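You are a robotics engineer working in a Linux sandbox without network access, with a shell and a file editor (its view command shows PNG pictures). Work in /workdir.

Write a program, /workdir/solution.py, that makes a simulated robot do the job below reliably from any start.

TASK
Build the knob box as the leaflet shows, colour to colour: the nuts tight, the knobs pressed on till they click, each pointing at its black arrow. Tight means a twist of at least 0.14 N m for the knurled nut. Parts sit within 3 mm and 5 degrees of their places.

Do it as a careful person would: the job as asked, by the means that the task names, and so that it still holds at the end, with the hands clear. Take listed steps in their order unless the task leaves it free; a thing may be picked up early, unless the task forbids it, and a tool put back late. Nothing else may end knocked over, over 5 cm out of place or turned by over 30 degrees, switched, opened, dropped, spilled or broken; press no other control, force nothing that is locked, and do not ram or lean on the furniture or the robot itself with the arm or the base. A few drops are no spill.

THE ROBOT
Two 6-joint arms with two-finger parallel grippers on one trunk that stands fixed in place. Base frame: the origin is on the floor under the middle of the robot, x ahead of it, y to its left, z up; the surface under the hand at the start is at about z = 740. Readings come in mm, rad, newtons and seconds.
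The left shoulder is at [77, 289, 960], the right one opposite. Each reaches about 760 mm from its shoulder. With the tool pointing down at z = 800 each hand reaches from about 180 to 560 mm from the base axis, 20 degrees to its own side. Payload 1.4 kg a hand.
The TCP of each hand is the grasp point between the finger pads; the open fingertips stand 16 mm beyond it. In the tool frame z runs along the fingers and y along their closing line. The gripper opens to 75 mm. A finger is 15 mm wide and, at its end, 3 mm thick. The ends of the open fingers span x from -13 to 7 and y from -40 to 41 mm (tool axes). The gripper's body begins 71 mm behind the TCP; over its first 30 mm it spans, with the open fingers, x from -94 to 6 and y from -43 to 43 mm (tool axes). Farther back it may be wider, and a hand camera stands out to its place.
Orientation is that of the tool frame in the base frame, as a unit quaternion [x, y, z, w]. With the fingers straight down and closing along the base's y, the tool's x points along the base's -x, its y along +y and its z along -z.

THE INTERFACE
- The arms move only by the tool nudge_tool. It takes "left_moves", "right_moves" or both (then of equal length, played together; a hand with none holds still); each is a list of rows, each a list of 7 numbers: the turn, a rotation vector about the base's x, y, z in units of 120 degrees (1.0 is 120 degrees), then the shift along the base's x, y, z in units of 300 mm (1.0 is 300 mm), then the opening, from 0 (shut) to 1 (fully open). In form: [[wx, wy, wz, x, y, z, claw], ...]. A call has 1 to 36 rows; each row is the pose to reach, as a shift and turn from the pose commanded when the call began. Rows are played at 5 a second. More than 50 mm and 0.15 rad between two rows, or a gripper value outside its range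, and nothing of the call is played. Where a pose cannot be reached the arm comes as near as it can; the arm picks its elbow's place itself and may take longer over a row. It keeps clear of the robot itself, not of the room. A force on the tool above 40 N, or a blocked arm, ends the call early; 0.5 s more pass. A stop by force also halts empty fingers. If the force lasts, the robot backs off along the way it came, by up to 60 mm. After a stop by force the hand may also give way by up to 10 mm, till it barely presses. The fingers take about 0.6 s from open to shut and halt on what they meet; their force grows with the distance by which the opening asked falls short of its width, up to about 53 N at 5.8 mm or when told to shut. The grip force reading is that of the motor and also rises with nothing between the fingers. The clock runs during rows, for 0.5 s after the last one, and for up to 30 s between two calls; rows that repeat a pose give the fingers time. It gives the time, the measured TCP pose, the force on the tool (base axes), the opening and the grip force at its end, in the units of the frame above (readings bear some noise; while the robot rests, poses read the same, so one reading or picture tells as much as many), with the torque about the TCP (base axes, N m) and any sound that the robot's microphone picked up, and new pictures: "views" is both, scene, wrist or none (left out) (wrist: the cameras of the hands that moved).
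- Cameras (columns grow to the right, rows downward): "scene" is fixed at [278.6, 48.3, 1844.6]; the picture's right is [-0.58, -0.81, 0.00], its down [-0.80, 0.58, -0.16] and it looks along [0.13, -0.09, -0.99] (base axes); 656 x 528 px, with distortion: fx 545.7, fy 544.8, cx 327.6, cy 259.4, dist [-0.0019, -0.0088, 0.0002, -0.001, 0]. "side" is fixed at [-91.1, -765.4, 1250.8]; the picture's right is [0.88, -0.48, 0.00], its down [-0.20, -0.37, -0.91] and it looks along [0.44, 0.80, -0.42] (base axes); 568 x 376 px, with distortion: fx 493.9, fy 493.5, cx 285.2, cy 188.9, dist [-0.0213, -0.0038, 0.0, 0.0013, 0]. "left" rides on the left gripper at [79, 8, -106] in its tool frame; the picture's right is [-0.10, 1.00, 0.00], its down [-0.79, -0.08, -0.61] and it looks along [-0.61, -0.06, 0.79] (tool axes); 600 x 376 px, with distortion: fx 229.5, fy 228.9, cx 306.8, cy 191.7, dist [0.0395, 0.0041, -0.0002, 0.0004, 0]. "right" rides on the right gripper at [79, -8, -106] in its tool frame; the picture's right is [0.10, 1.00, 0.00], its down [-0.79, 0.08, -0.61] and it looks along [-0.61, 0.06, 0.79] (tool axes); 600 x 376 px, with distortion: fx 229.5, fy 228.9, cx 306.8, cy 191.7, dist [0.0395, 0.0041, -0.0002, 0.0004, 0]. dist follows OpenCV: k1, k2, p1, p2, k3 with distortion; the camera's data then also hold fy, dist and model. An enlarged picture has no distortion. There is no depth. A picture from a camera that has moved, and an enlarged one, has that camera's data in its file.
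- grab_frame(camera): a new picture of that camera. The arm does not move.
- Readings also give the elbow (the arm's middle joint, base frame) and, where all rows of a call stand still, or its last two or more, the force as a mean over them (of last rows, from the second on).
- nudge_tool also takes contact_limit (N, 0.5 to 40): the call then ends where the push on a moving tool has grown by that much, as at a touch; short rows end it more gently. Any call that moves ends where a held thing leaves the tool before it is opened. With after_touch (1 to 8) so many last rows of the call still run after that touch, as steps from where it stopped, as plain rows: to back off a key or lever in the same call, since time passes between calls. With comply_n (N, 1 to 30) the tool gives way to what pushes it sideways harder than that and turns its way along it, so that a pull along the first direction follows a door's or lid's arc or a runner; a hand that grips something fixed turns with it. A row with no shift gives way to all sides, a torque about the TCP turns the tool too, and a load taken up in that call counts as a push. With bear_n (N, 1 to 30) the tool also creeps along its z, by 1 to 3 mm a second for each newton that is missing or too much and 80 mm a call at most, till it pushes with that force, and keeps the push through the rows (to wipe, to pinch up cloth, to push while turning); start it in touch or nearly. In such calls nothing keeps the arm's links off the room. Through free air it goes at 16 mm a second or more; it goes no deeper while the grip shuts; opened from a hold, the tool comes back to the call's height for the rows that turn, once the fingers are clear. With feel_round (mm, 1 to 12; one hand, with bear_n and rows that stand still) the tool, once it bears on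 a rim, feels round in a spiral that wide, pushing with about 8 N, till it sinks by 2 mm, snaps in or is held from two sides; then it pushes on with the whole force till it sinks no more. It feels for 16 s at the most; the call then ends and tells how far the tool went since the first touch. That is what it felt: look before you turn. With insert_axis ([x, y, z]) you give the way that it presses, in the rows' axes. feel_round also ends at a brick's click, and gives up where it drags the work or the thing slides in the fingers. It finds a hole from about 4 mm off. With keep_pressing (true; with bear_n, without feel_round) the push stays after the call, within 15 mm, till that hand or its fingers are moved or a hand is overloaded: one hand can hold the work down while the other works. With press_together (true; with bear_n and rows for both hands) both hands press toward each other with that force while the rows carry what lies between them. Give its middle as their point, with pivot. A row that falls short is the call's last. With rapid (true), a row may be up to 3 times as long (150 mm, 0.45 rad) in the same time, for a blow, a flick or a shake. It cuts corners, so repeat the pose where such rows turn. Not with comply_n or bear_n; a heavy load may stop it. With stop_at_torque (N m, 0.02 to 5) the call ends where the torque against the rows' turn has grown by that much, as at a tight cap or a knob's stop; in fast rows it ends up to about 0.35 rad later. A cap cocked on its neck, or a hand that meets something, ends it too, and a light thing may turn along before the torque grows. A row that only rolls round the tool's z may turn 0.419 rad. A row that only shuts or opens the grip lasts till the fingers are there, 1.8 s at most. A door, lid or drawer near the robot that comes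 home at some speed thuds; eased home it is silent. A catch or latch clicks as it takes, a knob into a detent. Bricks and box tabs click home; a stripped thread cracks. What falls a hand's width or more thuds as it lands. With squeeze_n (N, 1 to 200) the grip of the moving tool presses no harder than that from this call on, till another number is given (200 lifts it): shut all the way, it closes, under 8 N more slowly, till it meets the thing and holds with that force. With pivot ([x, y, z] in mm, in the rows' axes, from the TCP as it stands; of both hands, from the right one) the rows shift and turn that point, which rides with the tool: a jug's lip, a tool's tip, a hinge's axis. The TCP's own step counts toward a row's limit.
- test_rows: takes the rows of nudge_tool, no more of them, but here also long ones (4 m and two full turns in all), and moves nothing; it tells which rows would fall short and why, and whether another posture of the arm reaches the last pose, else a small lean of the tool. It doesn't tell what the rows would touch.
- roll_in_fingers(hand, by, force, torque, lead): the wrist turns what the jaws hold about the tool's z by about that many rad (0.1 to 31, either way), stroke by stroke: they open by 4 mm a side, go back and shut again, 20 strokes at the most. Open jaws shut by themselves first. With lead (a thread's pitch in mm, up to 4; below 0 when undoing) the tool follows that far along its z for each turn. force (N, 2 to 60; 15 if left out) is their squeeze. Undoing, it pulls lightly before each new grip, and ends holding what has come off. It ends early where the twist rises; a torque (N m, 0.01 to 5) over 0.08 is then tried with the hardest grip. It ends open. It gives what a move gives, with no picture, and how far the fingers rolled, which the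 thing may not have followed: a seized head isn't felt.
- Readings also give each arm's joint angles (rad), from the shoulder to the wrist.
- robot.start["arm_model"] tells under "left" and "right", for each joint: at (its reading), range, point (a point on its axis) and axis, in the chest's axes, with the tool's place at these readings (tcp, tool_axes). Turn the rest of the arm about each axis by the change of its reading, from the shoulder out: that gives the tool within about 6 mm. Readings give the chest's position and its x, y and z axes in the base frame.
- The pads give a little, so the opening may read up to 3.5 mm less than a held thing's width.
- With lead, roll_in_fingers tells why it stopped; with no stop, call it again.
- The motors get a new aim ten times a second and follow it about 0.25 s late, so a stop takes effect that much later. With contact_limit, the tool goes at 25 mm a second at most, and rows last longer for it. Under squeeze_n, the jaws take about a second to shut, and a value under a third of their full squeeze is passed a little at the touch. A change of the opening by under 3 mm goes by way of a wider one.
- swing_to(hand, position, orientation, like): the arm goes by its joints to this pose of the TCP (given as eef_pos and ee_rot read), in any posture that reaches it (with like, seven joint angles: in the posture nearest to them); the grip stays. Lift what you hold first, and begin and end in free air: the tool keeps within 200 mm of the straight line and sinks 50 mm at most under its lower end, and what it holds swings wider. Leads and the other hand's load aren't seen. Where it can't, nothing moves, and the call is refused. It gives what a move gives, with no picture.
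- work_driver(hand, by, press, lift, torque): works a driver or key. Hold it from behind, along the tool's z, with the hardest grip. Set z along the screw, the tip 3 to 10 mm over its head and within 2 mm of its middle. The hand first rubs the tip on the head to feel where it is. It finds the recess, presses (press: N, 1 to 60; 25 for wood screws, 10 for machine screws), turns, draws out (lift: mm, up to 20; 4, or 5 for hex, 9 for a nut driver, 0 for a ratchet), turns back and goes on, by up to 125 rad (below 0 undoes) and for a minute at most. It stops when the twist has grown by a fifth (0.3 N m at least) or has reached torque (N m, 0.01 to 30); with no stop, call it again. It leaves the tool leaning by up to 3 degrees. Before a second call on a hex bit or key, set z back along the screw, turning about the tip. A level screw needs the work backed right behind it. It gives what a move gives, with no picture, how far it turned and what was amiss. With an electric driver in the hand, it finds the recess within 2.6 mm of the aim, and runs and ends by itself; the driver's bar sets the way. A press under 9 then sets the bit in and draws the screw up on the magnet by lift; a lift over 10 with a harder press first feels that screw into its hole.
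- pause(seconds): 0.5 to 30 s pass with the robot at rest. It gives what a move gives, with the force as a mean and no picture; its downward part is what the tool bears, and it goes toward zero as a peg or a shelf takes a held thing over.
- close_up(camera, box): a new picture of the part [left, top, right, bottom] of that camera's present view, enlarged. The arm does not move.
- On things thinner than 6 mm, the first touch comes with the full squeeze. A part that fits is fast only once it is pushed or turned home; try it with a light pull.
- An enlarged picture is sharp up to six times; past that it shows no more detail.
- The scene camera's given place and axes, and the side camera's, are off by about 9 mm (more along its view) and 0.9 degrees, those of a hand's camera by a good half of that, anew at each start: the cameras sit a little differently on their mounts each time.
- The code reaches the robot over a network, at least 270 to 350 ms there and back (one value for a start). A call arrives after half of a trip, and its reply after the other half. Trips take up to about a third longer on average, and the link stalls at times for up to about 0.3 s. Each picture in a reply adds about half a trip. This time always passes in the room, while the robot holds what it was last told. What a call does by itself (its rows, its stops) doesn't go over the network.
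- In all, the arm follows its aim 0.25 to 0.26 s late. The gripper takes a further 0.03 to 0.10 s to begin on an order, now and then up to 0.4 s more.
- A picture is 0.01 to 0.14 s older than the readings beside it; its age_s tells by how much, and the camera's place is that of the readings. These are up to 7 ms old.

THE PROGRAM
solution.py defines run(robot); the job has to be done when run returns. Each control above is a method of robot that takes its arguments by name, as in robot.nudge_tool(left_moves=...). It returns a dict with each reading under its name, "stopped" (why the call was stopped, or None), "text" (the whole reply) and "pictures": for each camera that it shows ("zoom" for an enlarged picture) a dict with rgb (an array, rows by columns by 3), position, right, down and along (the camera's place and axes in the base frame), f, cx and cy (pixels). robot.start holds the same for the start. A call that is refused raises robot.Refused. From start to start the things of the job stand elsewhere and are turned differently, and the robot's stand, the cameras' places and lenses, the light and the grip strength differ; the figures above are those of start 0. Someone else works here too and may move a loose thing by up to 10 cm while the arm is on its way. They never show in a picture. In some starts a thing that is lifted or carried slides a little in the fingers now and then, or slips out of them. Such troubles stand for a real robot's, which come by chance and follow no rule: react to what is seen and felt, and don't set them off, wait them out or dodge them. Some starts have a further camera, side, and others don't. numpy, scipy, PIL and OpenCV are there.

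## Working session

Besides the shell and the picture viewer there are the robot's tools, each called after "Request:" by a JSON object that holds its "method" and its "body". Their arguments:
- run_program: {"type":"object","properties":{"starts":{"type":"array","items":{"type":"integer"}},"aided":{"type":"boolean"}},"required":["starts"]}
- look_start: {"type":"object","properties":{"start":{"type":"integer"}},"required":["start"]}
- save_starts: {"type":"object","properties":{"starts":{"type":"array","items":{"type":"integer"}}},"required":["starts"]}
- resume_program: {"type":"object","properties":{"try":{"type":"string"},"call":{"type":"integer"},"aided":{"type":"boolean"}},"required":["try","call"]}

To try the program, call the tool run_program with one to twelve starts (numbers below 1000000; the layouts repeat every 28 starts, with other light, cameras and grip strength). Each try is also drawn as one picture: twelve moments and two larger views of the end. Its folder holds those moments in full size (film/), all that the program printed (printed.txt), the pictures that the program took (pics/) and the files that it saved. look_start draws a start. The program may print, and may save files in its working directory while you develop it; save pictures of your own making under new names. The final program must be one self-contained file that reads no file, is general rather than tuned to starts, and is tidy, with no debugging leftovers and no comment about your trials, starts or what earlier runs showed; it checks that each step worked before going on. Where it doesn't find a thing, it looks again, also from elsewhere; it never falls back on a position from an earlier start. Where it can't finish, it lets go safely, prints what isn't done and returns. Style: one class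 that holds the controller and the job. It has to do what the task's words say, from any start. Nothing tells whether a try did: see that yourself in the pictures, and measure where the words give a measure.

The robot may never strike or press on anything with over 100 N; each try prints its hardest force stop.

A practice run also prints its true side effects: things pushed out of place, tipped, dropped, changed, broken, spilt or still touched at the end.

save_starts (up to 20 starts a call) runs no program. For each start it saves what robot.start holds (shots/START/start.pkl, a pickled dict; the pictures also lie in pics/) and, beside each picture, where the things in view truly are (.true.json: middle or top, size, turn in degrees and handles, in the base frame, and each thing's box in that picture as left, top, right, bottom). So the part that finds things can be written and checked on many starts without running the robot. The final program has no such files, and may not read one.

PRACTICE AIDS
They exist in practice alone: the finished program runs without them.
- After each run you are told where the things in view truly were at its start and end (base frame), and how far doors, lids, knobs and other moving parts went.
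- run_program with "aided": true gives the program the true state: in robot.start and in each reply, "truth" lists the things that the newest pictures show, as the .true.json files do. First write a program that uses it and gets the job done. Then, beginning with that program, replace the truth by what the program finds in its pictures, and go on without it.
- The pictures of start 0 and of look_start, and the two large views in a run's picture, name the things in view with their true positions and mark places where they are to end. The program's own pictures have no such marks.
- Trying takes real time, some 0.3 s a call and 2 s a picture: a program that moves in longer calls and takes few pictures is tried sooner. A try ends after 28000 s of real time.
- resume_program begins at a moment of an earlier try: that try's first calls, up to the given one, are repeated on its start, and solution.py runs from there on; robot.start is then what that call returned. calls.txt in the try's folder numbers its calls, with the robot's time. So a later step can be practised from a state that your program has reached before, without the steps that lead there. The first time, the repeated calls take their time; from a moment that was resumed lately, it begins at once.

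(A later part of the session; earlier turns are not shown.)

```bash
cd /workdir && cat src/g_survey.py src/h_plan.py src/i_job.py src/j_build.py
```

```text
    # ------------------------------------------------------------- survey

    def grounded(self, part, frame, view):
        """The pose, moved along the line of sight to where the part rests."""
        sight = frame[:3, 3] - view.camera[:3, 3]
        for _ in range(2 * (self.board.pose is not None)):
            hover = self.hover_of(part, frame)
            if part is self.panel and norm(
                    apply(inv(self.board.pose), frame[:3, 3])[:2] - RAILS) < 40:
                hover = frame[2, 3] - RAIL_TOP
            frame = shift(*sight * -hover / sight[2]) @ frame
        return frame

    def find_board(self):
        """Finds the board under the panel, and so levels the scene camera."""
        self.survey([self.panel])
        if self.panel.pose is None:
            raise RuntimeError('the panel is not found')
        mark = Record(pose=levelled(self.panel.pose) @ shift(*-RAILS, 0))
        mark.pose[2, 3], mark.given = TABLE, mark.pose
        found = find(self.zoom(self.scene, np.array([0, 0, 1, 1])),
                     self.board.form, self.scattered(mark, 10, 1, 30), 120,
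                     slack=(30, 0.03))
        if found.score < 0.4:
            raise RuntimeError('the board is not found')
        self.marks.append(mark)
        self.add_sighting(self.scene, mark, found)
        self.adjust()
        mark.form, mark.name, self.board = self.board.form, 'board', mark

    def search_large(self, eye, plan, wanted):
        for row in colour_rows(plan):
            wanted = [part for part in wanted if part.pose is None]
            if not wanted:
                return
            view = self.shoot(eye, apply(row, self.panel.form.skin), 25)
            found, part = max(((find(view, part.form, [
                row @ turn(Z * yaw * DEG) @ shift(*-part.form.middle)
                for yaw in np.arange(-9, 10, 1.5)], 25, slack=(30, 0.1)), part)
                for part in (self.case, self.panel)
                if part is self.case or not part.built),
                key=lambda pair: merit(pair[0]))
            if is_good(found) and part.pose is None:
                part.pose = self.grounded(part, found.pose, view)

    def search_small(self, eye, plan, wanted):
        """Looks closely at the spots of the plan. Gives the doubtful finds."""
        points = [point for point in spots(plan)
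                  if apply(inv(self.board.pose), point)[1] < 190
                  and self.room_round(point[None], [self.case]) > 6]
        points.sort(key=lambda point: self.room_round(point[None]) < 6)
        places = [Record(point=point, merit=0, view=None)
                  for point in points[:len(wanted) + 24]]
        doubtful = []
        for upright in (True, False):
            for place in places:
                point = place.point
                missing = {p.colour * (p.kind != 'nut') + p.kind: p
                           for p in wanted if p.pose is None}.values()
                if not missing or self.room_round(point[None], [self.case]) < 6:
                    continue
                corners = point + 32 * np.array([X, -X, Y, -Y])
                view = place.view = next(
                    (p.view for p in places
                     if p.view and in_sight(p.view, corners, []).all()),
                    None) or self.shoot(eye, corners, 10)
                disc = project(view, point + self.random.normal(0, 8, (600, 3)))
                tried = [(find_part(view, p, lying_at(p, point, upright), 16,
                                    self.covers(p, point)), p)
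                         for p in missing if p.kind == 'nut' or sample(
                             paint_map(view, p.colour), disc).mean() > 0.01]
                for found, part in sorted(tried, key=lambda t: merit(t[0]))[-1:]:
                    frame = self.grounded(part, found.pose, view)
                    place.merit = merit(found)
                    if place.merit > SURE:
                        self.claim(part, frame)
                    elif is_good(found):
                        doubtful.append((place.merit, part, frame))
                view.slopes, view.paints = {}, {}
            places = sorted(places, key=lambda p: -p.merit)[:len(wanted) + 5]
        return doubtful

    def claim(self, part, frame):
        """Takes a pose for the part's own, unless another part lies there."""
        middle = apply(frame, [part.form.middle])
        if self.room_round(middle, [self.case, self.panel]) > 3:
            part.pose = frame
        return part.pose is frame

    def survey(self, wanted):
        """Finds loose parts anew. What the scene camera misses is sought
        with the hands' cameras, and with the arms elsewhere."""
        for part in wanted:
            part.pose = None
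        doubtful = []
        for outward, eye in [(0, self.scene), (-180, self.scene),
                             *product((-180, 0), self.arms)]:
            if all(part.pose is not None for part in wanted):
                break
            for arm in self.arms:
                self.park(arm, outward)
            plan = plan_of([self.zoom(eye, np.r_[x, y, x + 0.52, y + 0.52])
                            for x, y in product((0, 0.48), repeat=2)])
            self.search_large(eye, plan, [p for p in wanted if p.form.reach > 50])
            if self.board.pose is not None:
                doubtful += self.search_small(eye, plan, [
                    p for p in wanted if p.pose is None and p.form.reach < 50])
        for _, like, frame in sorted(doubtful, key=lambda d: -d[0]):
            for part in wanted:
                if part.pose is None and (part is like
                                          or part.kind == like.kind == 'nut'):
                    self.claim(part, frame)

    # ----------------------------------------------------------- planning

    def seat_of(self, part):
        """Where a part belongs, as the case stands now."""
        return self.case.pose @ shift(*part.seat)

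    def floor(self, points, border=0):
        """The height of the table or the board under each point."""
        local = np.abs(apply(inv(self.board.pose), points)[..., :2])
        inside = (local < self.board.form.high[0, :2] + border).all(axis=-1)
        return np.where(inside, BOARD_TOP, TABLE)

    def hover_of(self, part, frame):
        """How far a part in that pose is over the floor."""
        skin = apply(frame, part.form.skin)
        return (skin[:, 2] - self.floor(skin)).min()

    def room_round(self, points, ignored=()):
        """The least distance from the points to any part."""
        return min([40] + [
            distance_to(p.form, p.pose, points) for p in self.parts
            if p.pose is not None and not any(p is q for q in ignored)])

    def reach_costs(self, part, frames):
        """What it costs to hold a part so: by its pose, arm and grasp."""
        grasps = self.grasps[part.kind]
        tools = np.array(frames)[:, None] @ np.array([g.tool for g in grasps])
        lean = np.arccos(np.clip(-tools[..., 2, 2], -1, 1))
        base = np.array([g.cost for g in grasps]) + (lean / 0.6) ** 2
        lowest = (tools[..., 2, :3] @ hand_corners(grasps[0].opening).T
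                  + tools[..., 2, 3:]).min(axis=-1)
        feet = [[apply(f, part.form.skin)[:, 2].min()] for f in frames]
        base[lowest - feet < -10 * (part.kind == 'panel')] += 40
        costs = []
        for arm in self.arms:
            joints, margin = inverse(arm.chain, tools)
            margin = np.minimum(margin, inverse(arm.chain, lifted(tools, 70))[1])
            cost = (base + 0.2 / np.clip(margin, 0.01, 0.5)
                    + (joints[..., 5] / 2) ** 2 + (joints[..., 0] / 2) ** 2)
            costs.append(np.where(
                (margin > 0.06) & self.has_room(arm, tools, 0), cost, np.inf))
        return np.stack(costs, axis=1)

    def crowd_costs(self, part, frame, costs):
        """Those costs, with what the hand would come near at that pose."""
        hover = np.clip(self.hover_of(part, frame), -6, 3)
        near = [(p.form, p.pose) for p in self.parts
                if p is not part and p.pose is not None
                and norm(p.pose[:3, 3] - frame[:3, 3]) < p.form.reach + 200]
        for index in np.flatnonzero(np.isfinite(costs).any(axis=0)):
            grasp = self.grasps[part.kind][index]
            skin = apply(frame @ grasp.tool, hand_skin(grasp.opening))
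            room = 0
            if ((skin[:, 2] - self.floor(skin)).min() > hover
                    and distance_to(part.form, frame, skin) > 0.8):
                room = min([40] + [distance_to(*n, skin) for n in near])
            costs[:, index] += 40 / room ** 2 if room > 1 else np.inf
        return costs

    def free_places(self, part, attitude, wish, count):
        """Level, free places for a part, the nearest to a wish first."""
        grid = np.array(list(product(range(-100, 101, 20), range(-160, 161, 20))))
        places = []
        for offset in sorted(grid, key=norm):
            frame = pose(attitude, (*(wish + offset), 0))
            frame = lifted(frame, -self.hover_of(part, frame))
            skin = apply(frame, part.form.skin)
            if (self.floor(skin, 20).max() == self.floor(skin, -20).min()
                    and skin[:, 0].min() > 190
                    and self.room_round(skin, [part]) > 35):
                places.append(frame)
                if len(places) == count:
                    break
        return places

    def stages_for(self, part):
        """Poses in which a part can be put down to be gripped anew."""
        attitudes = [np.eye(3)]
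        if tilt_of(part.pose) > 135 * DEG:
            attitudes += [rot(X * np.pi / 2) @ rot(Z * spin * np.pi / 2)
                          for spin in range(4)]
        if tilt_of(part.pose) > 70 * DEG:
            attitudes.append(part.pose[:3, :3])
        spins = [turn(Z * yaw * DEG) for yaw in range(0, 360, 30)]
        if part is self.case:
            return [place for spin in spins for place in self.free_places(
                part, spin[:3, :3], np.array([300, 0]), 1)]
        if part is self.panel:
            return []
        stages = [place @ spin @ pose(attitude) for y in (-220, 220)
                  for place in self.free_places(part, np.eye(3),
                                                np.array([330, y]), 1)
                  for spin in spins for attitude in attitudes]
        return [lifted(s, -self.hover_of(part, s)) for s in stages]

    def plan(self, part, goals, favourite=None):
        """The first move on the cheapest way of a part to one of the goals.

        The way may lead over stages, where the part is gripped anew.
        """
        frames = [*goals, *self.stages_for(part)]
        costs = self.reach_costs(part, frames)
        grasps = self.grasps[part.kind]
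        low, high = LEANS[part.kind]
        barred = [not (low <= g.lean <= high and g.tool[2, 2] < 0)
                  for g in grasps]
        for goal, cost in zip(goals, costs):
            cost[:, barred] = np.inf
            self.crowd_costs(part, lifted(goal, 8 * (part.kind in ('nut', 'panel'))), cost)
        costs = costs.reshape(len(frames), -1)
        rest = np.where(np.arange(len(frames)) < len(goals), 0, np.inf)
        for _ in range(4):
            onward = (costs + rest[:, None]).min(axis=0)
            rest = np.minimum(rest, (costs + onward).min(axis=1) + 4)
        total = onward + self.crowd_costs(
            part, part.pose, self.reach_costs(part, [part.pose])[0]).ravel()
        if favourite:
            total[favourite.index] -= 1.5
        index = total.argmin()
        if np.isinf(total[index]):
            raise RuntimeError(f'no hand can get at the {part.name}')
        stop = (costs[:, index] + rest).argmin()
        return Record(index=index, arm=self.arms[index // len(grasps)],
                      grasp=grasps[index % len(grasps)], goal=frames[stop],
                      final=stop < len(goals))

    # ----------------------------------------------------------- handling

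    def look(self, eye, part, search=12):
        """Finds a part that rests near where it is thought to be."""
        view = self.shoot(eye, apply(part.pose, part.form.skin), search + 4)
        covers = self.covers(part)
        found = find(view, part.form, self.scattered(part, 2, 1, 4), search,
                     covers)
        if not is_good(found):
            return False
        part.pose = found.pose
        return True

    def look_at_box(self, eye, part):
        """Finds the box anew, as seen round the place of a part."""
        view = self.shoot(eye, apply(self.seat_of(part), part.form.skin),
                          15 if part is self.panel else 60)
        found = find(view, self.case.form, self.scattered(self.case, 2, 0.7, 6),
                     15, self.covers(self.case))
        if not is_good(found) or tilt_of(found.pose) > 6 * DEG:
            raise RuntimeError('the box is not where it was')
        self.case.pose = (levelled(found.pose @ shift(*part.seat))
                          @ shift(*-part.seat))

    def add_to_box(self, part):
        """From now on the part counts as a piece of the case's shape."""
        part.built, part.pose = True, None
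        self.case.form = joined([self.case.form, part.form],
                                [np.zeros(3), part.seat])

    def check_hold(self, arm, eye):
        """Finds how the part in a hand sits between the fingers."""
        part = arm.load
        part.pose = arm.tool @ arm.hold
        if not self.look(eye, part, 8):
            raise RuntimeError(f'the {part.name} is not seen in the fingers')
        arm.hold = inv(arm.tool) @ part.pose

    def pick(self, part, goals):
        """Picks a part up so that it can get to one of the goals."""
        move = None
        for _ in range(5):
            looked, move = move, self.plan(part, goals, move)
            arm, tool = move.arm, part.pose @ move.grasp.tool
            if looked and is_near(arm.tool, lifted(tool, 45), 12, 12):
                break
            self.park(self.other(arm))
            self.travel(arm, lifted(tool, 45), max(move.grasp.opening, 45))
            if not self.look(arm, part, 25):
                raise RuntimeError(f'the {part.name} is not where it was')
        arm.opening = move.grasp.opening
        self.follow(arm, straight(arm.tool, lifted(tool, 35))
                    + straight(lifted(tool, 35), tool))
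        self.lower(arm, tool, beyond=8 * (part.kind == 'nut'))
        self.grip(arm, 0)
        if abs(arm.width - move.grasp.width + 1) > 3.5:
            raise RuntimeError(f'the fingers shut to {arm.width} mm '
                               f'on the {part.name}')
        arm.load, arm.hold = part, inv(arm.tool) @ part.pose
        arm.origin = arm.tool
        return move

    def let_go(self, arm):
        """Opens the fingers a little and takes them away upward."""
        self.relax(arm)
        if arm.load:
            arm.load.pose = arm.tool @ arm.hold
        self.grip(arm, min(arm.width + 18, OPEN))
        arm.load = None
        self.follow(arm, straight(arm.tool, lifted(arm.tool, 40)))

    def put_down(self, arm, frame):
        part = arm.load
        self.travel(arm, lifted(frame, 25) @ inv(arm.hold))
        self.check_hold(arm, arm)
        goal = frame @ inv(arm.hold)
        self.follow(arm, straight(arm.tool, lifted(goal, 3)))
        self.lower(arm, goal, beyond=15)
        self.let_go(arm)
        part.pose = frame

    def bring(self, part, goals):
        """Picks a part up, on stages if need be, till it can reach a goal."""
        for _ in range(5):
            move = self.pick(part, goals)
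            if move.final:
                return move
            self.put_down(move.arm, move.goal)
        raise RuntimeError(f'the {part.name} cannot be turned as it has to be')

    def watch(self, arm, worker):
        """Turns a hand's camera on the box, clear of the other's tool."""
        point = self.case.pose[:3, 3] + (0, 50 * arm.side, 35)
        postures = self.vantages(arm, point, (280, 360))
        corners = hand_corners(OPEN)
        rooms = [norm(apply(tool, corners)[:, None] - apply(worker, corners),
                      axis=2).min() for tool in forward(arm.chain, postures)]
        merit = np.minimum(rooms, 110) - 30 * np.abs(postures[:, 5])
        self.travel(arm, forward(arm.chain, postures[merit.argmax()]), OPEN)

    # ----------------------------------------------------------- building

    def fit_in(self, part):
        """Puts a part in its place; a nut only onto the start of its thread."""
        spins = range(0, 360, 60 if part.kind == 'nut' else 360)
        move = self.bring(part, [self.seat_of(part) @ turn(Z * spin * DEG)
                                 for spin in spins])
        arm, eye, (entry, rest) = move.arm, move.arm, ENTRIES[part.kind]
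        place = inv(self.case.pose) @ move.goal
        above = lifted(move.goal, entry + 22) @ inv(arm.hold)
        if part is self.panel:
            eye = self.other(arm)
            self.watch(eye, above)
            self.look_at_box(eye, part)
        self.travel(arm, above)
        self.check_hold(arm, eye)
        if part is not self.panel:
            self.look_at_box(eye, part)
        goal = self.case.pose @ place @ inv(arm.hold)
        self.heard = ''
        for radius in (5, 8, 11, 0):
            if self.lower(arm, goal, entry, beyond=6) < rest + 3.5 or not radius:
                break
            self.wiggle(arm, goal, radius)
        if arm.tool[2, 3] - goal[2, 3] > rest + 7:
            raise RuntimeError(f'the {part.name} does not go down')
        if part.kind == 'knob':
            self.press(arm)
        self.let_go(arm)
        self.check_seat(eye, part, 6 * (part.kind == 'nut'))
        if part.kind != 'nut':
            self.add_to_box(part)

    def press(self, arm):
        """Presses the knob in the hand on till it clicks."""
        self.grip(arm, 0, HARDEST)
        for push in (10, 20, 30):
            self.follow(arm, [arm.tool] * 5, push)
            if 'snap' in self.heard or 'click' in self.heard:
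                return
        raise RuntimeError(f'the {arm.load.name} did not click')

    def check_seat(self, eye, part, height=0):
        """Makes sure that a part sits in its place, or so much over it."""
        part.pose = lifted(self.seat_of(part), height)
        if part is not self.panel:
            self.look_at_box(eye, part)
        part.pose = seat = lifted(self.seat_of(part), height)
        if not self.look(eye, part):
            raise RuntimeError(f'the {part.name} is not seen in its place')
        middle = shift(*part.form.middle)
        miss = gap(part.pose @ middle, seat @ middle)
        sight = unit(seat[:3, 3] - (eye.tool @ eye.mount)[:3, 3])
        if (norm(np.cross(miss[:3], sight)) > 2.5 or norm(miss[3:5]) > 5 * DEG
                or abs(miss[5]) > 5 * DEG and part.kind != 'nut'):
            raise RuntimeError(f'the {part.name} sits askew')

    def wrench(self, nut, angle, height):
        """The tool's pose round a nut, its tips so high over the panel."""
        return (self.seat_of(nut) @ pose(rot(Z * angle) @ DOWN, Z * height)
                @ shift(1, 0, -TIP))

    def sweep_for(self, nut):
        """The arm that can turn a nut farthest, from and to which angle."""
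        sweeps = []
        for arm in self.arms:
            x, y, _ = apply(inv(self.seat_of(nut)), arm.chain.foot)
            angles = np.arctan2(-y, -x) + np.arange(120, -121, -5) * DEG
            tools = np.array([self.wrench(nut, a, 20) for a in angles])
            free = inverse(arm.chain, tools)[1] > 0.12
            runs = np.split(angles, np.flatnonzero(~free))
            sweeps.append((arm, max(runs, key=len)[1:], np.hypot(x, y)))
        arm, angles, _ = max(sweeps, key=lambda s: len(s[1]) - s[2] / 20)
        if len(angles) < 12:
            raise RuntimeError(f'no hand can turn the {nut.name}')
        return arm, angles[0], angles[-1]

    def twist(self, arm, nut, start, end, height, **options):
        shares = eased(abs(end - start) / 0.13)
        return self.follow(arm, [self.wrench(nut, start + share * (end - start),
                                             height) for share in shares],
                           **options)

    def tighten(self, nut):
        """Screws a nut down, stroke by stroke. It is tight once a fresh grip
        meets the full twist straight away."""
        arm, first, last = self.sweep_for(nut)
        self.park(self.other(arm))
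        self.travel(arm, self.wrench(nut, first, 40), 32)
        self.look_at_box(arm, nut)
        touch = self.lower(arm, self.wrench(nut, first, 0), 5, 8)
        if abs(touch) > 6:
            raise RuntimeError(f'the fingers do not get round the {nut.name}')
        level, angle, careful = arm.tool[2, 3] + 3.3, first, 0
        for _ in range(int(60 / (first - last)) + 4):
            height = level - self.wrench(nut, angle, 0)[2, 3]
            self.settle(arm, self.wrench(nut, angle, height))
            self.grip(arm, 0, HARDEST)
            if abs(arm.width - 19.5) > 2.5:
                raise RuntimeError(f'the fingers missed the {nut.name}')
            gripped, tight = angle, False
            while angle > last + 3 * DEG and not tight:
                if careful:
                    self.twist(arm, nut, angle, angle - 5 * DEG, height, push=2)
                    careful, angle = careful - 1, angle - 5 * DEG
                elif self.twist(arm, nut, angle, last, height, push=3,
                                stop_at_torque=TIGHT):
                    turned = inv(self.wrench(nut, (first + last) / 2, 0))
                    angle = (first + last) / 2 + yaw_of(arm.tool @ turned)
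                    careful = 6
                else:
                    angle = last
                tight = arm.torque[2] > TIGHT
            self.relax(arm)
            self.grip(arm, 30)
            if tight and gripped - angle < 11 * DEG:
                self.let_go(arm)
                self.check_seat(arm, nut)
                return self.add_to_box(nut)
            careful = 6 if tight else careful
            if angle < last + 30 * DEG:
                self.twist(arm, nut, angle, first, height + 1)
                self.look_at_box(arm, nut)
                angle = first
        raise RuntimeError(f'the {nut.name} does not get tight')

    def settle(self, arm, goal):
        """Edges the tool to within about a millimetre of the goal."""
        for _ in range(5):
            miss = gap(goal, arm.tool)[:3]
            if abs(miss[2]) < 1 and norm(miss[:2]) < 2:
                return
            self.nudge(arm, 0.9 * miss)
```

```bash
cd /workdir && cat dev/harness.py dev/common.py dev/x8.py dev/x9.py surv.py build.sh lg ed.py; cat dev/x3.py dev/x2.py
```

```text
# ------------------------------------------------------------ dev harness
import pickle, time, os, sys, traceback
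np.set_printoptions(precision=1, suppress=True, linewidth=200)
cv2.setNumThreads(1)
LOG = open('log.txt', 'w')
DEV = Record(calls=0, t=0, truth={}, depth=0, n=0, t0=time.time(), texts=set(), last=None)
def log(*a): print(f'[{DEV.calls} {DEV.t:.0f}]' + ' ' * DEV.depth, *a, file=LOG, flush=True)
def P6(T): return f'{T[:3,3]} yaw{yaw_of(T)/DEG:.1f} tilt{tilt_of(T)/DEG:.1f}'
def G6(a, b): return gap(a, b) / [1, 1, 1, DEG, DEG, DEG]
class Spy:
    def __init__(s, robot):
        s._r = robot; s.start = robot.start; s.Refused = robot.Refused
        s.take(robot.start)
    def take(s, r):
        DEV.t = r.get('t', DEV.t)
        if r.get('truth'): DEV.truth = r['truth']
        DEV.last = r
    def __getattr__(s, name):
        def call(**k):
            try: r = getattr(s._r, name)(**k)
            except s.Refused as e:
                log('REFUSED', name, e); DEV.calls += 1; raise
            DEV.calls += 1; s.take(r)
            if name in ('close_up', 'grab_frame'):
                for l in r['text'].split('\n'):
                    if any(w in l for w in ('sound', 'click', 'crack', 'thud', 'heard')): log('SOUND', l[:200])
            else:
                notes = [l for l in r['text'].split('\n') if l and not l.startswith(('left_', 'right_', 't:', 'chest', 'left joints', 'right joints', 'truth'))]
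                if notes: log('NOTE', name, str(notes)[:500])
            return r
        return call
def overlay(view, form, T, covers, name):
    im = view.rgb.copy()
    e = edges_from(form, apply(inv(T), view.camera[:3, 3])); Pts = apply(T, e[:, :3])
    for u in project(view, Pts[in_sight(view, Pts, [(form, T), *covers])]):
        cv2.circle(im, (int(u[0] * 8), int(u[1] * 8)), 6, (255, 0, 255), -1, cv2.LINE_AA, 3)
    os.makedirs('ov', exist_ok=True); cv2.imwrite(f'ov/{name}.jpg', im[..., ::-1])
_find = find
def find(view, form, guesses, search, covers=(), *a, **k):
    t = time.process_time(); r = _find(view, form, guesses, search, covers, *a, **k); DEV.n += 1
    name = f'{DEV.calls:04d}_{DEV.n:03d}'
    b = DEV.b; who = {id(p.form): p.name for p in [b.board, *b.parts]}
    log(f'find {name} {who.get(id(form))} s{r.score:.2f} m{r.match:.2f} n{r.count} d', G6(r.pose, guesses[0]), P6(r.pose), f'{time.process_time()-t:.1f}s')
    overlay(view, form, r.pose, covers, name)
    pickle.dump(dict(png=cv2.imencode('.png', view.rgb)[1], camera=view.camera, f=view.f, centre=view.centre, hidden=None if view.hidden is None else cv2.imencode('.png', view.hidden)[1],
        who=who.get(id(form)), guesses=guesses, search=search, covers=[(who.get(id(f)), T) for f, T in covers], a=a, k=k, built=[p.name for p in b.parts[1:] if p.built], pose=r.pose, score=r.score, match=r.match, truth=DEV.truth), open(f'ov/{name}.pkl', 'wb'))
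    return r
def trace(name, after=None, quiet=False):
    f = getattr(KnobBoxBuilder, name)
    def g(self, *a, **k):
        args = ' '.join(x.name if hasattr(x, 'name') else f'{x:.4g}' if isinstance(x, (int, float)) else '' for x in a)
        if not quiet: log(name, args)
        DEV.depth += 1
        try: r = f(self, *a, **k)
        except RuntimeError as e:
            if not getattr(e, 'told', 0): log('ERR', name, e); e.told = 1
            raise
        finally: DEV.depth -= 1
        if after: after(self, r, *a, **k)
        return r
    setattr(KnobBoxBuilder, name, g)
def save_state(b, tag):
    d = {k: v for k, v in vars(b).items() if k not in ('robot', 'grasps')}
    pickle.dump((d, DEV.calls), open(f'state_{DEV.calls}.pkl', 'wb')); log('STATE', tag, f'real {time.time()-DEV.t0:.0f}s cpu {time.process_time():.0f}s')
def load_state(robot, path):
    b = DEV.b = KnobBoxBuilder.__new__(KnobBoxBuilder); d, DEV.calls = pickle.load(open(path, 'rb'))
    vars(b).update(d); b.robot = Spy(robot); b.grasps = {kind: grasp_list(kind) for kind in LEVELS}
    for p in b.parts:
        f = globals()[p.kind + '_form']; p.form = f(p.colour) if p.kind in ('pot', 'knob') else f()
        p.seat = b.part_of(p.kind, p.form, p.colour).seat
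    for p in b.parts[1:]:
        if p.built: b.add_to_box(p)
    for arm in b.arms: vars(arm).setdefault('strain', 0)
    log('resumed at t', robot.start.get('t'))
    return b
trace('adjust', lambda b, r: log('adjust %.1f max %.1f' % (b.sightings[-1].miss, max(s.miss for s in b.sightings))), True)
trace('plan', lambda b, r, part, *a: log('plan', part.name, r.arm.name, 'lean', r.grasp.lean, 'idx', r.index, 'final', r.final, P6(r.goal)), True)
trace('travel', lambda b, r, arm, goal, *a: log('travel', arm.name, goal[:3, 3], 'miss', G6(goal, arm.tool)), True)
trace('grip', lambda b, r, arm, *a, **k: log('grip', arm.name, a, arm.width, 'F', arm.force), True)
_lower = KnobBoxBuilder.lower
def lower(self, arm, goal, *a, **k):
    DEV.goal = goal; DEV.steps = [str(G6(arm.tool, goal)[:3])]
    try: return _lower(self, arm, goal, *a, **k)
    finally:
        log('lower', ' '.join(DEV.steps), 'rot', G6(goal, arm.tool)[3:]); DEV.goal = None
KnobBoxBuilder.lower = lower; DEV.goal = None
trace('nudge', lambda b, r, arm, *a: DEV.steps.append('(%.1f %.1f z%.1f F%.0f)' % (*G6(arm.tool, DEV.goal)[:3], arm.force[2])) if DEV.goal is not None else 0, True)
for _n in ('pick', 'put_down', 'fit_in', 'calibrate', 'tighten', 'press', 'wiggle'): trace(_n)
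trace('twist', lambda b, r, arm, nut, a0, a1, h, **k: log('twist %.0f %.0f' % (a0 / DEG, a1 / DEG), r, G6(arm.tool, b.wrench(nut, a1, 0))[:3], 'h %.1f' % h, arm.width, 'F', arm.force, 'T', arm.torque[2]), True)
trace('settle', lambda b, r, arm, goal: log('settle', G6(arm.tool, goal)), True)
_check_seat = KnobBoxBuilder.check_seat
def check_seat(self, eye, part, *a):
    try: _check_seat(self, eye, part, *a)
    finally: log('SEAT', part.name, G6(part.pose, self.seat_of(part))); tell_truth(part.kind)
KnobBoxBuilder.check_seat = check_seat
def kind_of(t):
    n = t['name']
    return 'board' if 'board' in n else 'case' if 'case' in n else 'panel' if 'panel' in n else 'pot' if 'potent' in n else 'nut' if 'nut' in n else 'knob' if n.endswith('knob') else None
def truth_poses(t):
    mid = {'board': [0, 0, 8.5], 'case': [0, 0, 11.5], 'panel': [0, 0, 1.5], 'pot': [0, -4.5, 20], 'nut': [0, 0, 4], 'knob': [0, 0, 9]}[kind_of(t)]
    out = []
    for a in (np.arange(0, 360, 15) * DEG if t['tilt'] else [0]):
        z = np.array([np.sin(t['tilt'] * DEG) * np.cos(a), np.sin(t['tilt'] * DEG) * np.sin(a), np.cos(t['tilt'] * DEG)])
        for R in ([swing(Z, z) @ rot(Z * t['yaw'] * DEG)] if t['tilt'] < 60 else [swing(Z, z) @ rot(Z * b) for b in np.arange(12) * 30 * DEG]):
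            out.append(pose(R, np.array(t['centre']) - R @ mid))
    return out
def tell_truth(*kinds):
    for t in DEV.truth:
        if kind_of(t) in kinds and (kind_of(t) in ('case', 'panel') or norm(np.array(t['centre']) - DEV.b.case.pose[:3, 3]) < 110): log('TRUE', {k: v for k, v in t.items() if k not in ('box', 'size')})

def true_survey(b):
    for arm in b.arms: b.swing(arm, inverse(arm.chain, arm.rest)[0])
    view = b.shoot(b.scene, np.array([(x, y, TABLE) for x in (150, 800) for y in (-600, 600)]), 0)
    tr = DEV.truth + [t for t in b.robot.start['truth'] if 'board' in t['name']]; nuts = iter(b.nuts); G = {}
    for t in sorted(tr, key=lambda t: -t['centre'][1]):
        k = kind_of(t)
        if not k: continue
        p = next(nuts) if k == 'nut' else [p for p in [b.board, *b.parts] if p.kind == k and t['name'].startswith(p.colour)][0]
        G[p.name] = truth_poses(t); p.pose = G[p.name][0]
    b.board.pose[2, 3] = TABLE; b.panel.pose[2, 3] = RAIL_TOP
    mark = Record(given=b.board.pose, pose=b.board.pose); b.marks.append(mark)
    b.add_sighting(b.scene, mark, find(view, b.board.form, b.scattered(b.board, 10, .7, 20), 50, slack=(30, .03))); b.adjust()
    return G, mark
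def calibrate(b, part, n, z):
    b.park(*b.arms)
    view = b.shoot(b.scene, apply(part.pose, part.form.skin), 25)
    found = find(view, part.form, b.scattered(part, 5, .7, 10), 30)
    part.pose = levelled(found.pose); part.pose[:3, 3] = at_height(view, project(view, found.pose[:3, 3]), z)
    b.add_sighting(b.scene, None, found); s = b.sightings.pop()
    b.calibrate(part, n); s.mark = b.marks[-1]; b.sightings.append(s); b.adjust(); part.pose = s.mark.pose
def bring(b, part, goals):
    while True:
        move = b.pick(part, goals); move.arm.goal = move.goal
        if move.final: return move.arm
        b.put_down(move.arm, move.goal)
def run(robot):
    b = load_state(robot, '/workdir/runs/012_start3/state_175.pkl')
    try:
        for p in b.nuts[1:3]:
            b.fit_in(p); b.tighten(p); save_state(b, p.name)
        for p in b.knobs[1:3]:
            if tilt_of(p.pose) > .1: log(P6(p.pose))
            b.fit_in(p); save_state(b, p.name)
    except Exception: log(traceback.format_exc())
def run(robot):
    b = DEV.b = KnobBoxBuilder(Spy(robot))
    for arm in b.arms: b.swing(arm, inverse(arm.chain, arm.rest)[0])
    r = b.robot.grab_frame(camera='scene'); pic = r['pictures']['scene']
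    out = dict(start=robot.start, truth=r['truth'], tiles=[])
    eye = b.scene; W, H = eye.size
    wide = Record(camera=eye.mount, f=eye.f, centre=eye.centre)
    out['whole'] = b.robot.close_up(camera='scene', box=[0, 0, int(W), int(H)])['pictures']['zoom']
    for i, j in product(range(5), range(5)):
        box = [int(i * W / 5), int(j * H / 5), int(np.ceil((i + 1) * W / 5)), int(np.ceil((j + 1) * H / 5))]
        P = at_height(wide, np.array(list(product(np.linspace(box[0], box[2], 7), np.linspace(box[1], box[3], 7)))), 750)
        if ((P[:, 0] > 150) & (P[:, 0] < 820) & (np.abs(P[:, 1] - 50) < 620)).any():
            z = dict(b.robot.close_up(camera='scene', box=box)['pictures']['zoom'])
            z['rgb'] = cv2.imencode('.png', z['rgb'])[1]; out['tiles'].append((box, z))
    pickle.dump(out, open('tiles.pkl', 'wb'))
import sys, os, pickle
os.makedirs('/workdir/tmp/sv%s' % sys.argv[1], exist_ok=True); os.chdir('/workdir/tmp/sv%s' % sys.argv[1]); os.system('rm -rf ov')
import glob
exec(compile(''.join(open(f).read() for f in sorted(glob.glob('/workdir/src/*.py')) + ['/workdir/dev/harness.py']), 'all.py', 'exec'))
class Fake:
    class Refused(Exception): pass
    def __init__(s, n):
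        d = s.d = pickle.load(open(f'/workdir/runs/022_start{n}/tiles.pkl', 'rb')); s.start = d['start']; w = d['whole']
        s.big = cv2.resize(w['rgb'], None, fx=5, fy=5, interpolation=cv2.INTER_CUBIC); s.f = 5 * w['f']; s.c = 5 * (np.array([w['cx'], w['cy']]) + .5) - .5
        for box, z in d['tiles']:
            k = s.f / z['f']; M = np.float32([[k, 0, s.c[0] - k * z['cx']], [0, k, s.c[1] - k * z['cy']]])
            im = cv2.imdecode(z['rgb'], 1); ref = w['rgb'][box[1]:box[3], box[0]:box[2]]; g = np.median((ref + 1.) / (cv2.resize(im, ref.shape[1::-1], interpolation=cv2.INTER_AREA) + 1.), axis=(0, 1))
            cv2.warpAffine(np.clip(im * np.where(im.max(2, keepdims=True) > 248, 1, g), 0, 255).astype(np.uint8), M, s.big.shape[1::-1], s.big, cv2.INTER_CUBIC, cv2.BORDER_TRANSPARENT)
    def close_up(s, camera, box):
        w = s.d['whole']; k = 656 / (5 * (box[2] - box[0])); o = 5 * np.array(box[:2])
        src = s.big if k > .8 else cv2.GaussianBlur(s.big, (0, 0), .6 / k)
        im = cv2.warpAffine(src, np.float32([[k, 0, -k * o[0]], [0, k, -k * o[1]]]), (656, 527), flags=cv2.INTER_CUBIC)
        if k < .8: im = np.clip(im + np.random.normal(0, 2.5, im.shape), 0, 255).astype(np.uint8)
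        c = k * (s.c - o)
        return dict(text='', pictures=dict(zoom=dict(w, rgb=im, f=k * s.f, cx=c[0], cy=c[1])))
class Done(Exception): pass
def park(self, arm, outward=0):
    if outward: raise Done
KnobBoxBuilder.park = park
_sp = spots
def spots(plan):
    P = _sp(plan); im = plan.rgb[..., ::-1].copy(); b = DEV.b
    Q = [p for p in P if apply(inv(b.board.pose), p)[1] < 190 and b.room_round(p[None]) > 6]
    for i, p in enumerate(Q[:36]):
        c = (int((p[1] + 660) / 1.5), int((p[0] - 170) / 1.5)); cv2.circle(im, c, 2, (255, 0, 255), -1); cv2.putText(im, str(i), (c[0] + 9, c[1] - 9), 0, .4, (0, 0, 255))
    cv2.imwrite(f'/workdir/tmp/plan{n}.png', im); return P
_ss = KnobBoxBuilder.search_small
def ss(self, *a):
    r = _ss(self, *a); DEV.doubt = [(round(float(m), 2), p.name, f[:2, 3].round().tolist()) for m, p, f in r if self.room_round(apply(f, [p.form.middle])) > 3]; return r
KnobBoxBuilder.search_small = ss
for n in sys.argv[1:]:
    r = Fake(n); b = DEV.b = KnobBoxBuilder(Spy(r)); t = time.process_time(); DEV.calls = c0 = int(n) * 100
    try: b.find_board(); b.survey(b.parts)
    except Done: pass
    T = [t_ for t_ in r.d['truth'] + r.start['truth'] if kind_of(t_)]; out = []; D = []
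    for p in b.parts:
        if p.pose is None: out.append(f'{p.name} MISSING'); continue
        m = apply(p.pose, {'pot': [0, -4.5, 20]}.get(p.kind, p.form.middle))
        tt = min((t_ for t_ in T if kind_of(t_) == p.kind and (p.kind == 'nut' or t_['name'].startswith(p.colour))), key=lambda t_: norm(m - t_['centre']))
        D.append((p, m - tt['centre'], tt))
    if not D: print(n, 'nothing'); continue
    med = np.median([d for _, d, _ in D], axis=0)
    for p, d, tt in D:
        dy = wrap(yaw_of(p.pose) - tt['yaw'] * DEG) / DEG * (p.kind != 'nut'); ti = tilt_of(p.pose) / DEG
        if norm((d - med)[:2]) > 12 or abs(d[2]) > 4 or abs(dy) > 12 or abs(ti - tt['tilt']) > 13: out.append(f"{p.name} {d - med * [1,1,0]} dyaw {dy:.0f} tilt {ti:.0f}/{tt['tilt']}")
    print(n, f'{DEV.calls - c0} pics {time.process_time() - t:.0f}s', med, out, DEV.doubt, flush=True)
#!/bin/sh
cat src/*.py "$@" > solution.py && python3 -c "import ast;ast.parse(open('solution.py').read())" && wc -l solution.py
#!/bin/sh
# lg RUN [cols]
cat runs/$1*/log.txt | sed 's/  */ /g; s/\[ /[/g; s/ \]/]/g' | cut -c1-${2:-260}
def sub(path, *pairs):
    s = open('/workdir/' + path).read()
    for a, b in zip(pairs[::2], pairs[1::2]):
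        assert s.count(a) == 1, (path, s.count(a), a)
        s = s.replace(a, b)
    open('/workdir/' + path, 'w').write(s)
def method(path, name, text):
    """Replaces (or with text '' removes) a def by name."""
    import re
    s = open('/workdir/' + path).read()
    m = re.search(r'^( *)def ' + name + r'\(', s, re.M); assert m, name
    ind = len(m.group(1)); e = re.compile(r'\n+(?= {0,%d}\S)' % ind).search(s, m.end())
    end = e.start() + 1 if e else len(s)
    if not text and e: end = e.end()
    open('/workdir/' + path, 'w').write(s[:m.start()] + text.lstrip('\n') + s[end:])
def run(robot):
    b = load_state(robot, '/workdir/runs/012_start3/state_175.pkl')
    try:
        p = b.nuts[1]
        arm = bring(b, p, [b.seat_of(p) @ turn(Z * a * 60 * DEG) for a in range(6)])
        goal = b.offer(arm, 23)
        b.lower(arm, goal, 23, beyond=3, strain=7)
        b.check_hold(arm, arm); b.look_at_box(arm, p); log('SEAT', G6(p.pose, b.seat_of(p)), arm.read); tell_truth('nut', 'case'); b.grip(arm, 0); save_state(b, 'nut on')
        for i in range(5):
            r = b.robot.roll_in_fingers(hand=arm.name, by=6.3, force=20, torque=0.2, lead=1.5); b.note(r)
            log('rolled', r.get('fingers rolled'), r.get('strokes'), arm.width, 'tool', G6(arm.tool, goal), arm.force, arm.torque)
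            b.look(arm, p); b.look_at_box(arm, p); log('SEAT', G6(p.pose, b.seat_of(p))); tell_truth('nut', 'case')
    except Exception: log(traceback.format_exc())
def run(robot):
    b = load_state(robot, '/workdir/runs/011_start3/state_75.pkl')
    C = levelled(b.board.pose) @ inv(pose(rot(-Z*90*DEG), (555, -35, 740)))
    for p in b.parts:
        if not p.built and p is not b.panel and tilt_of(p.pose) < .1: p.pose = C @ p.pose
    try:
        for p in b.pots[1:]:
            arm = bring(b, p, [b.seat_of(p)])
            goal = b.offer(arm, 6)
            b.lower(arm, goal, 6, beyond=8, strain=5); b.let_go(arm)
            b.look_at_box(arm, p); b.look(arm, p); log('SEAT', G6(p.pose, b.seat_of(p))); p.built = True
            tell_truth('case'); b.grip(arm, 45); save_state(b, p.name)
        p = b.panel
        arm = bring(b, p, [b.seat_of(p)]); eye = b.other(arm)
        goal = b.offer(arm, 26)
        b.lower(arm, goal, 26, beyond=3, strain=7); b.look(eye, p, 50); log('SEAT', G6(p.pose, b.seat_of(p))); b.let_go(arm)
        p.pose = b.seat_of(p); b.look(eye, p); log('SEAT', G6(p.pose, b.seat_of(p))); p.built = True
        tell_truth('case', 'panel', 'pot'); b.park(eye); save_state(b, p.name)
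    except Exception: log(traceback.format_exc())
```

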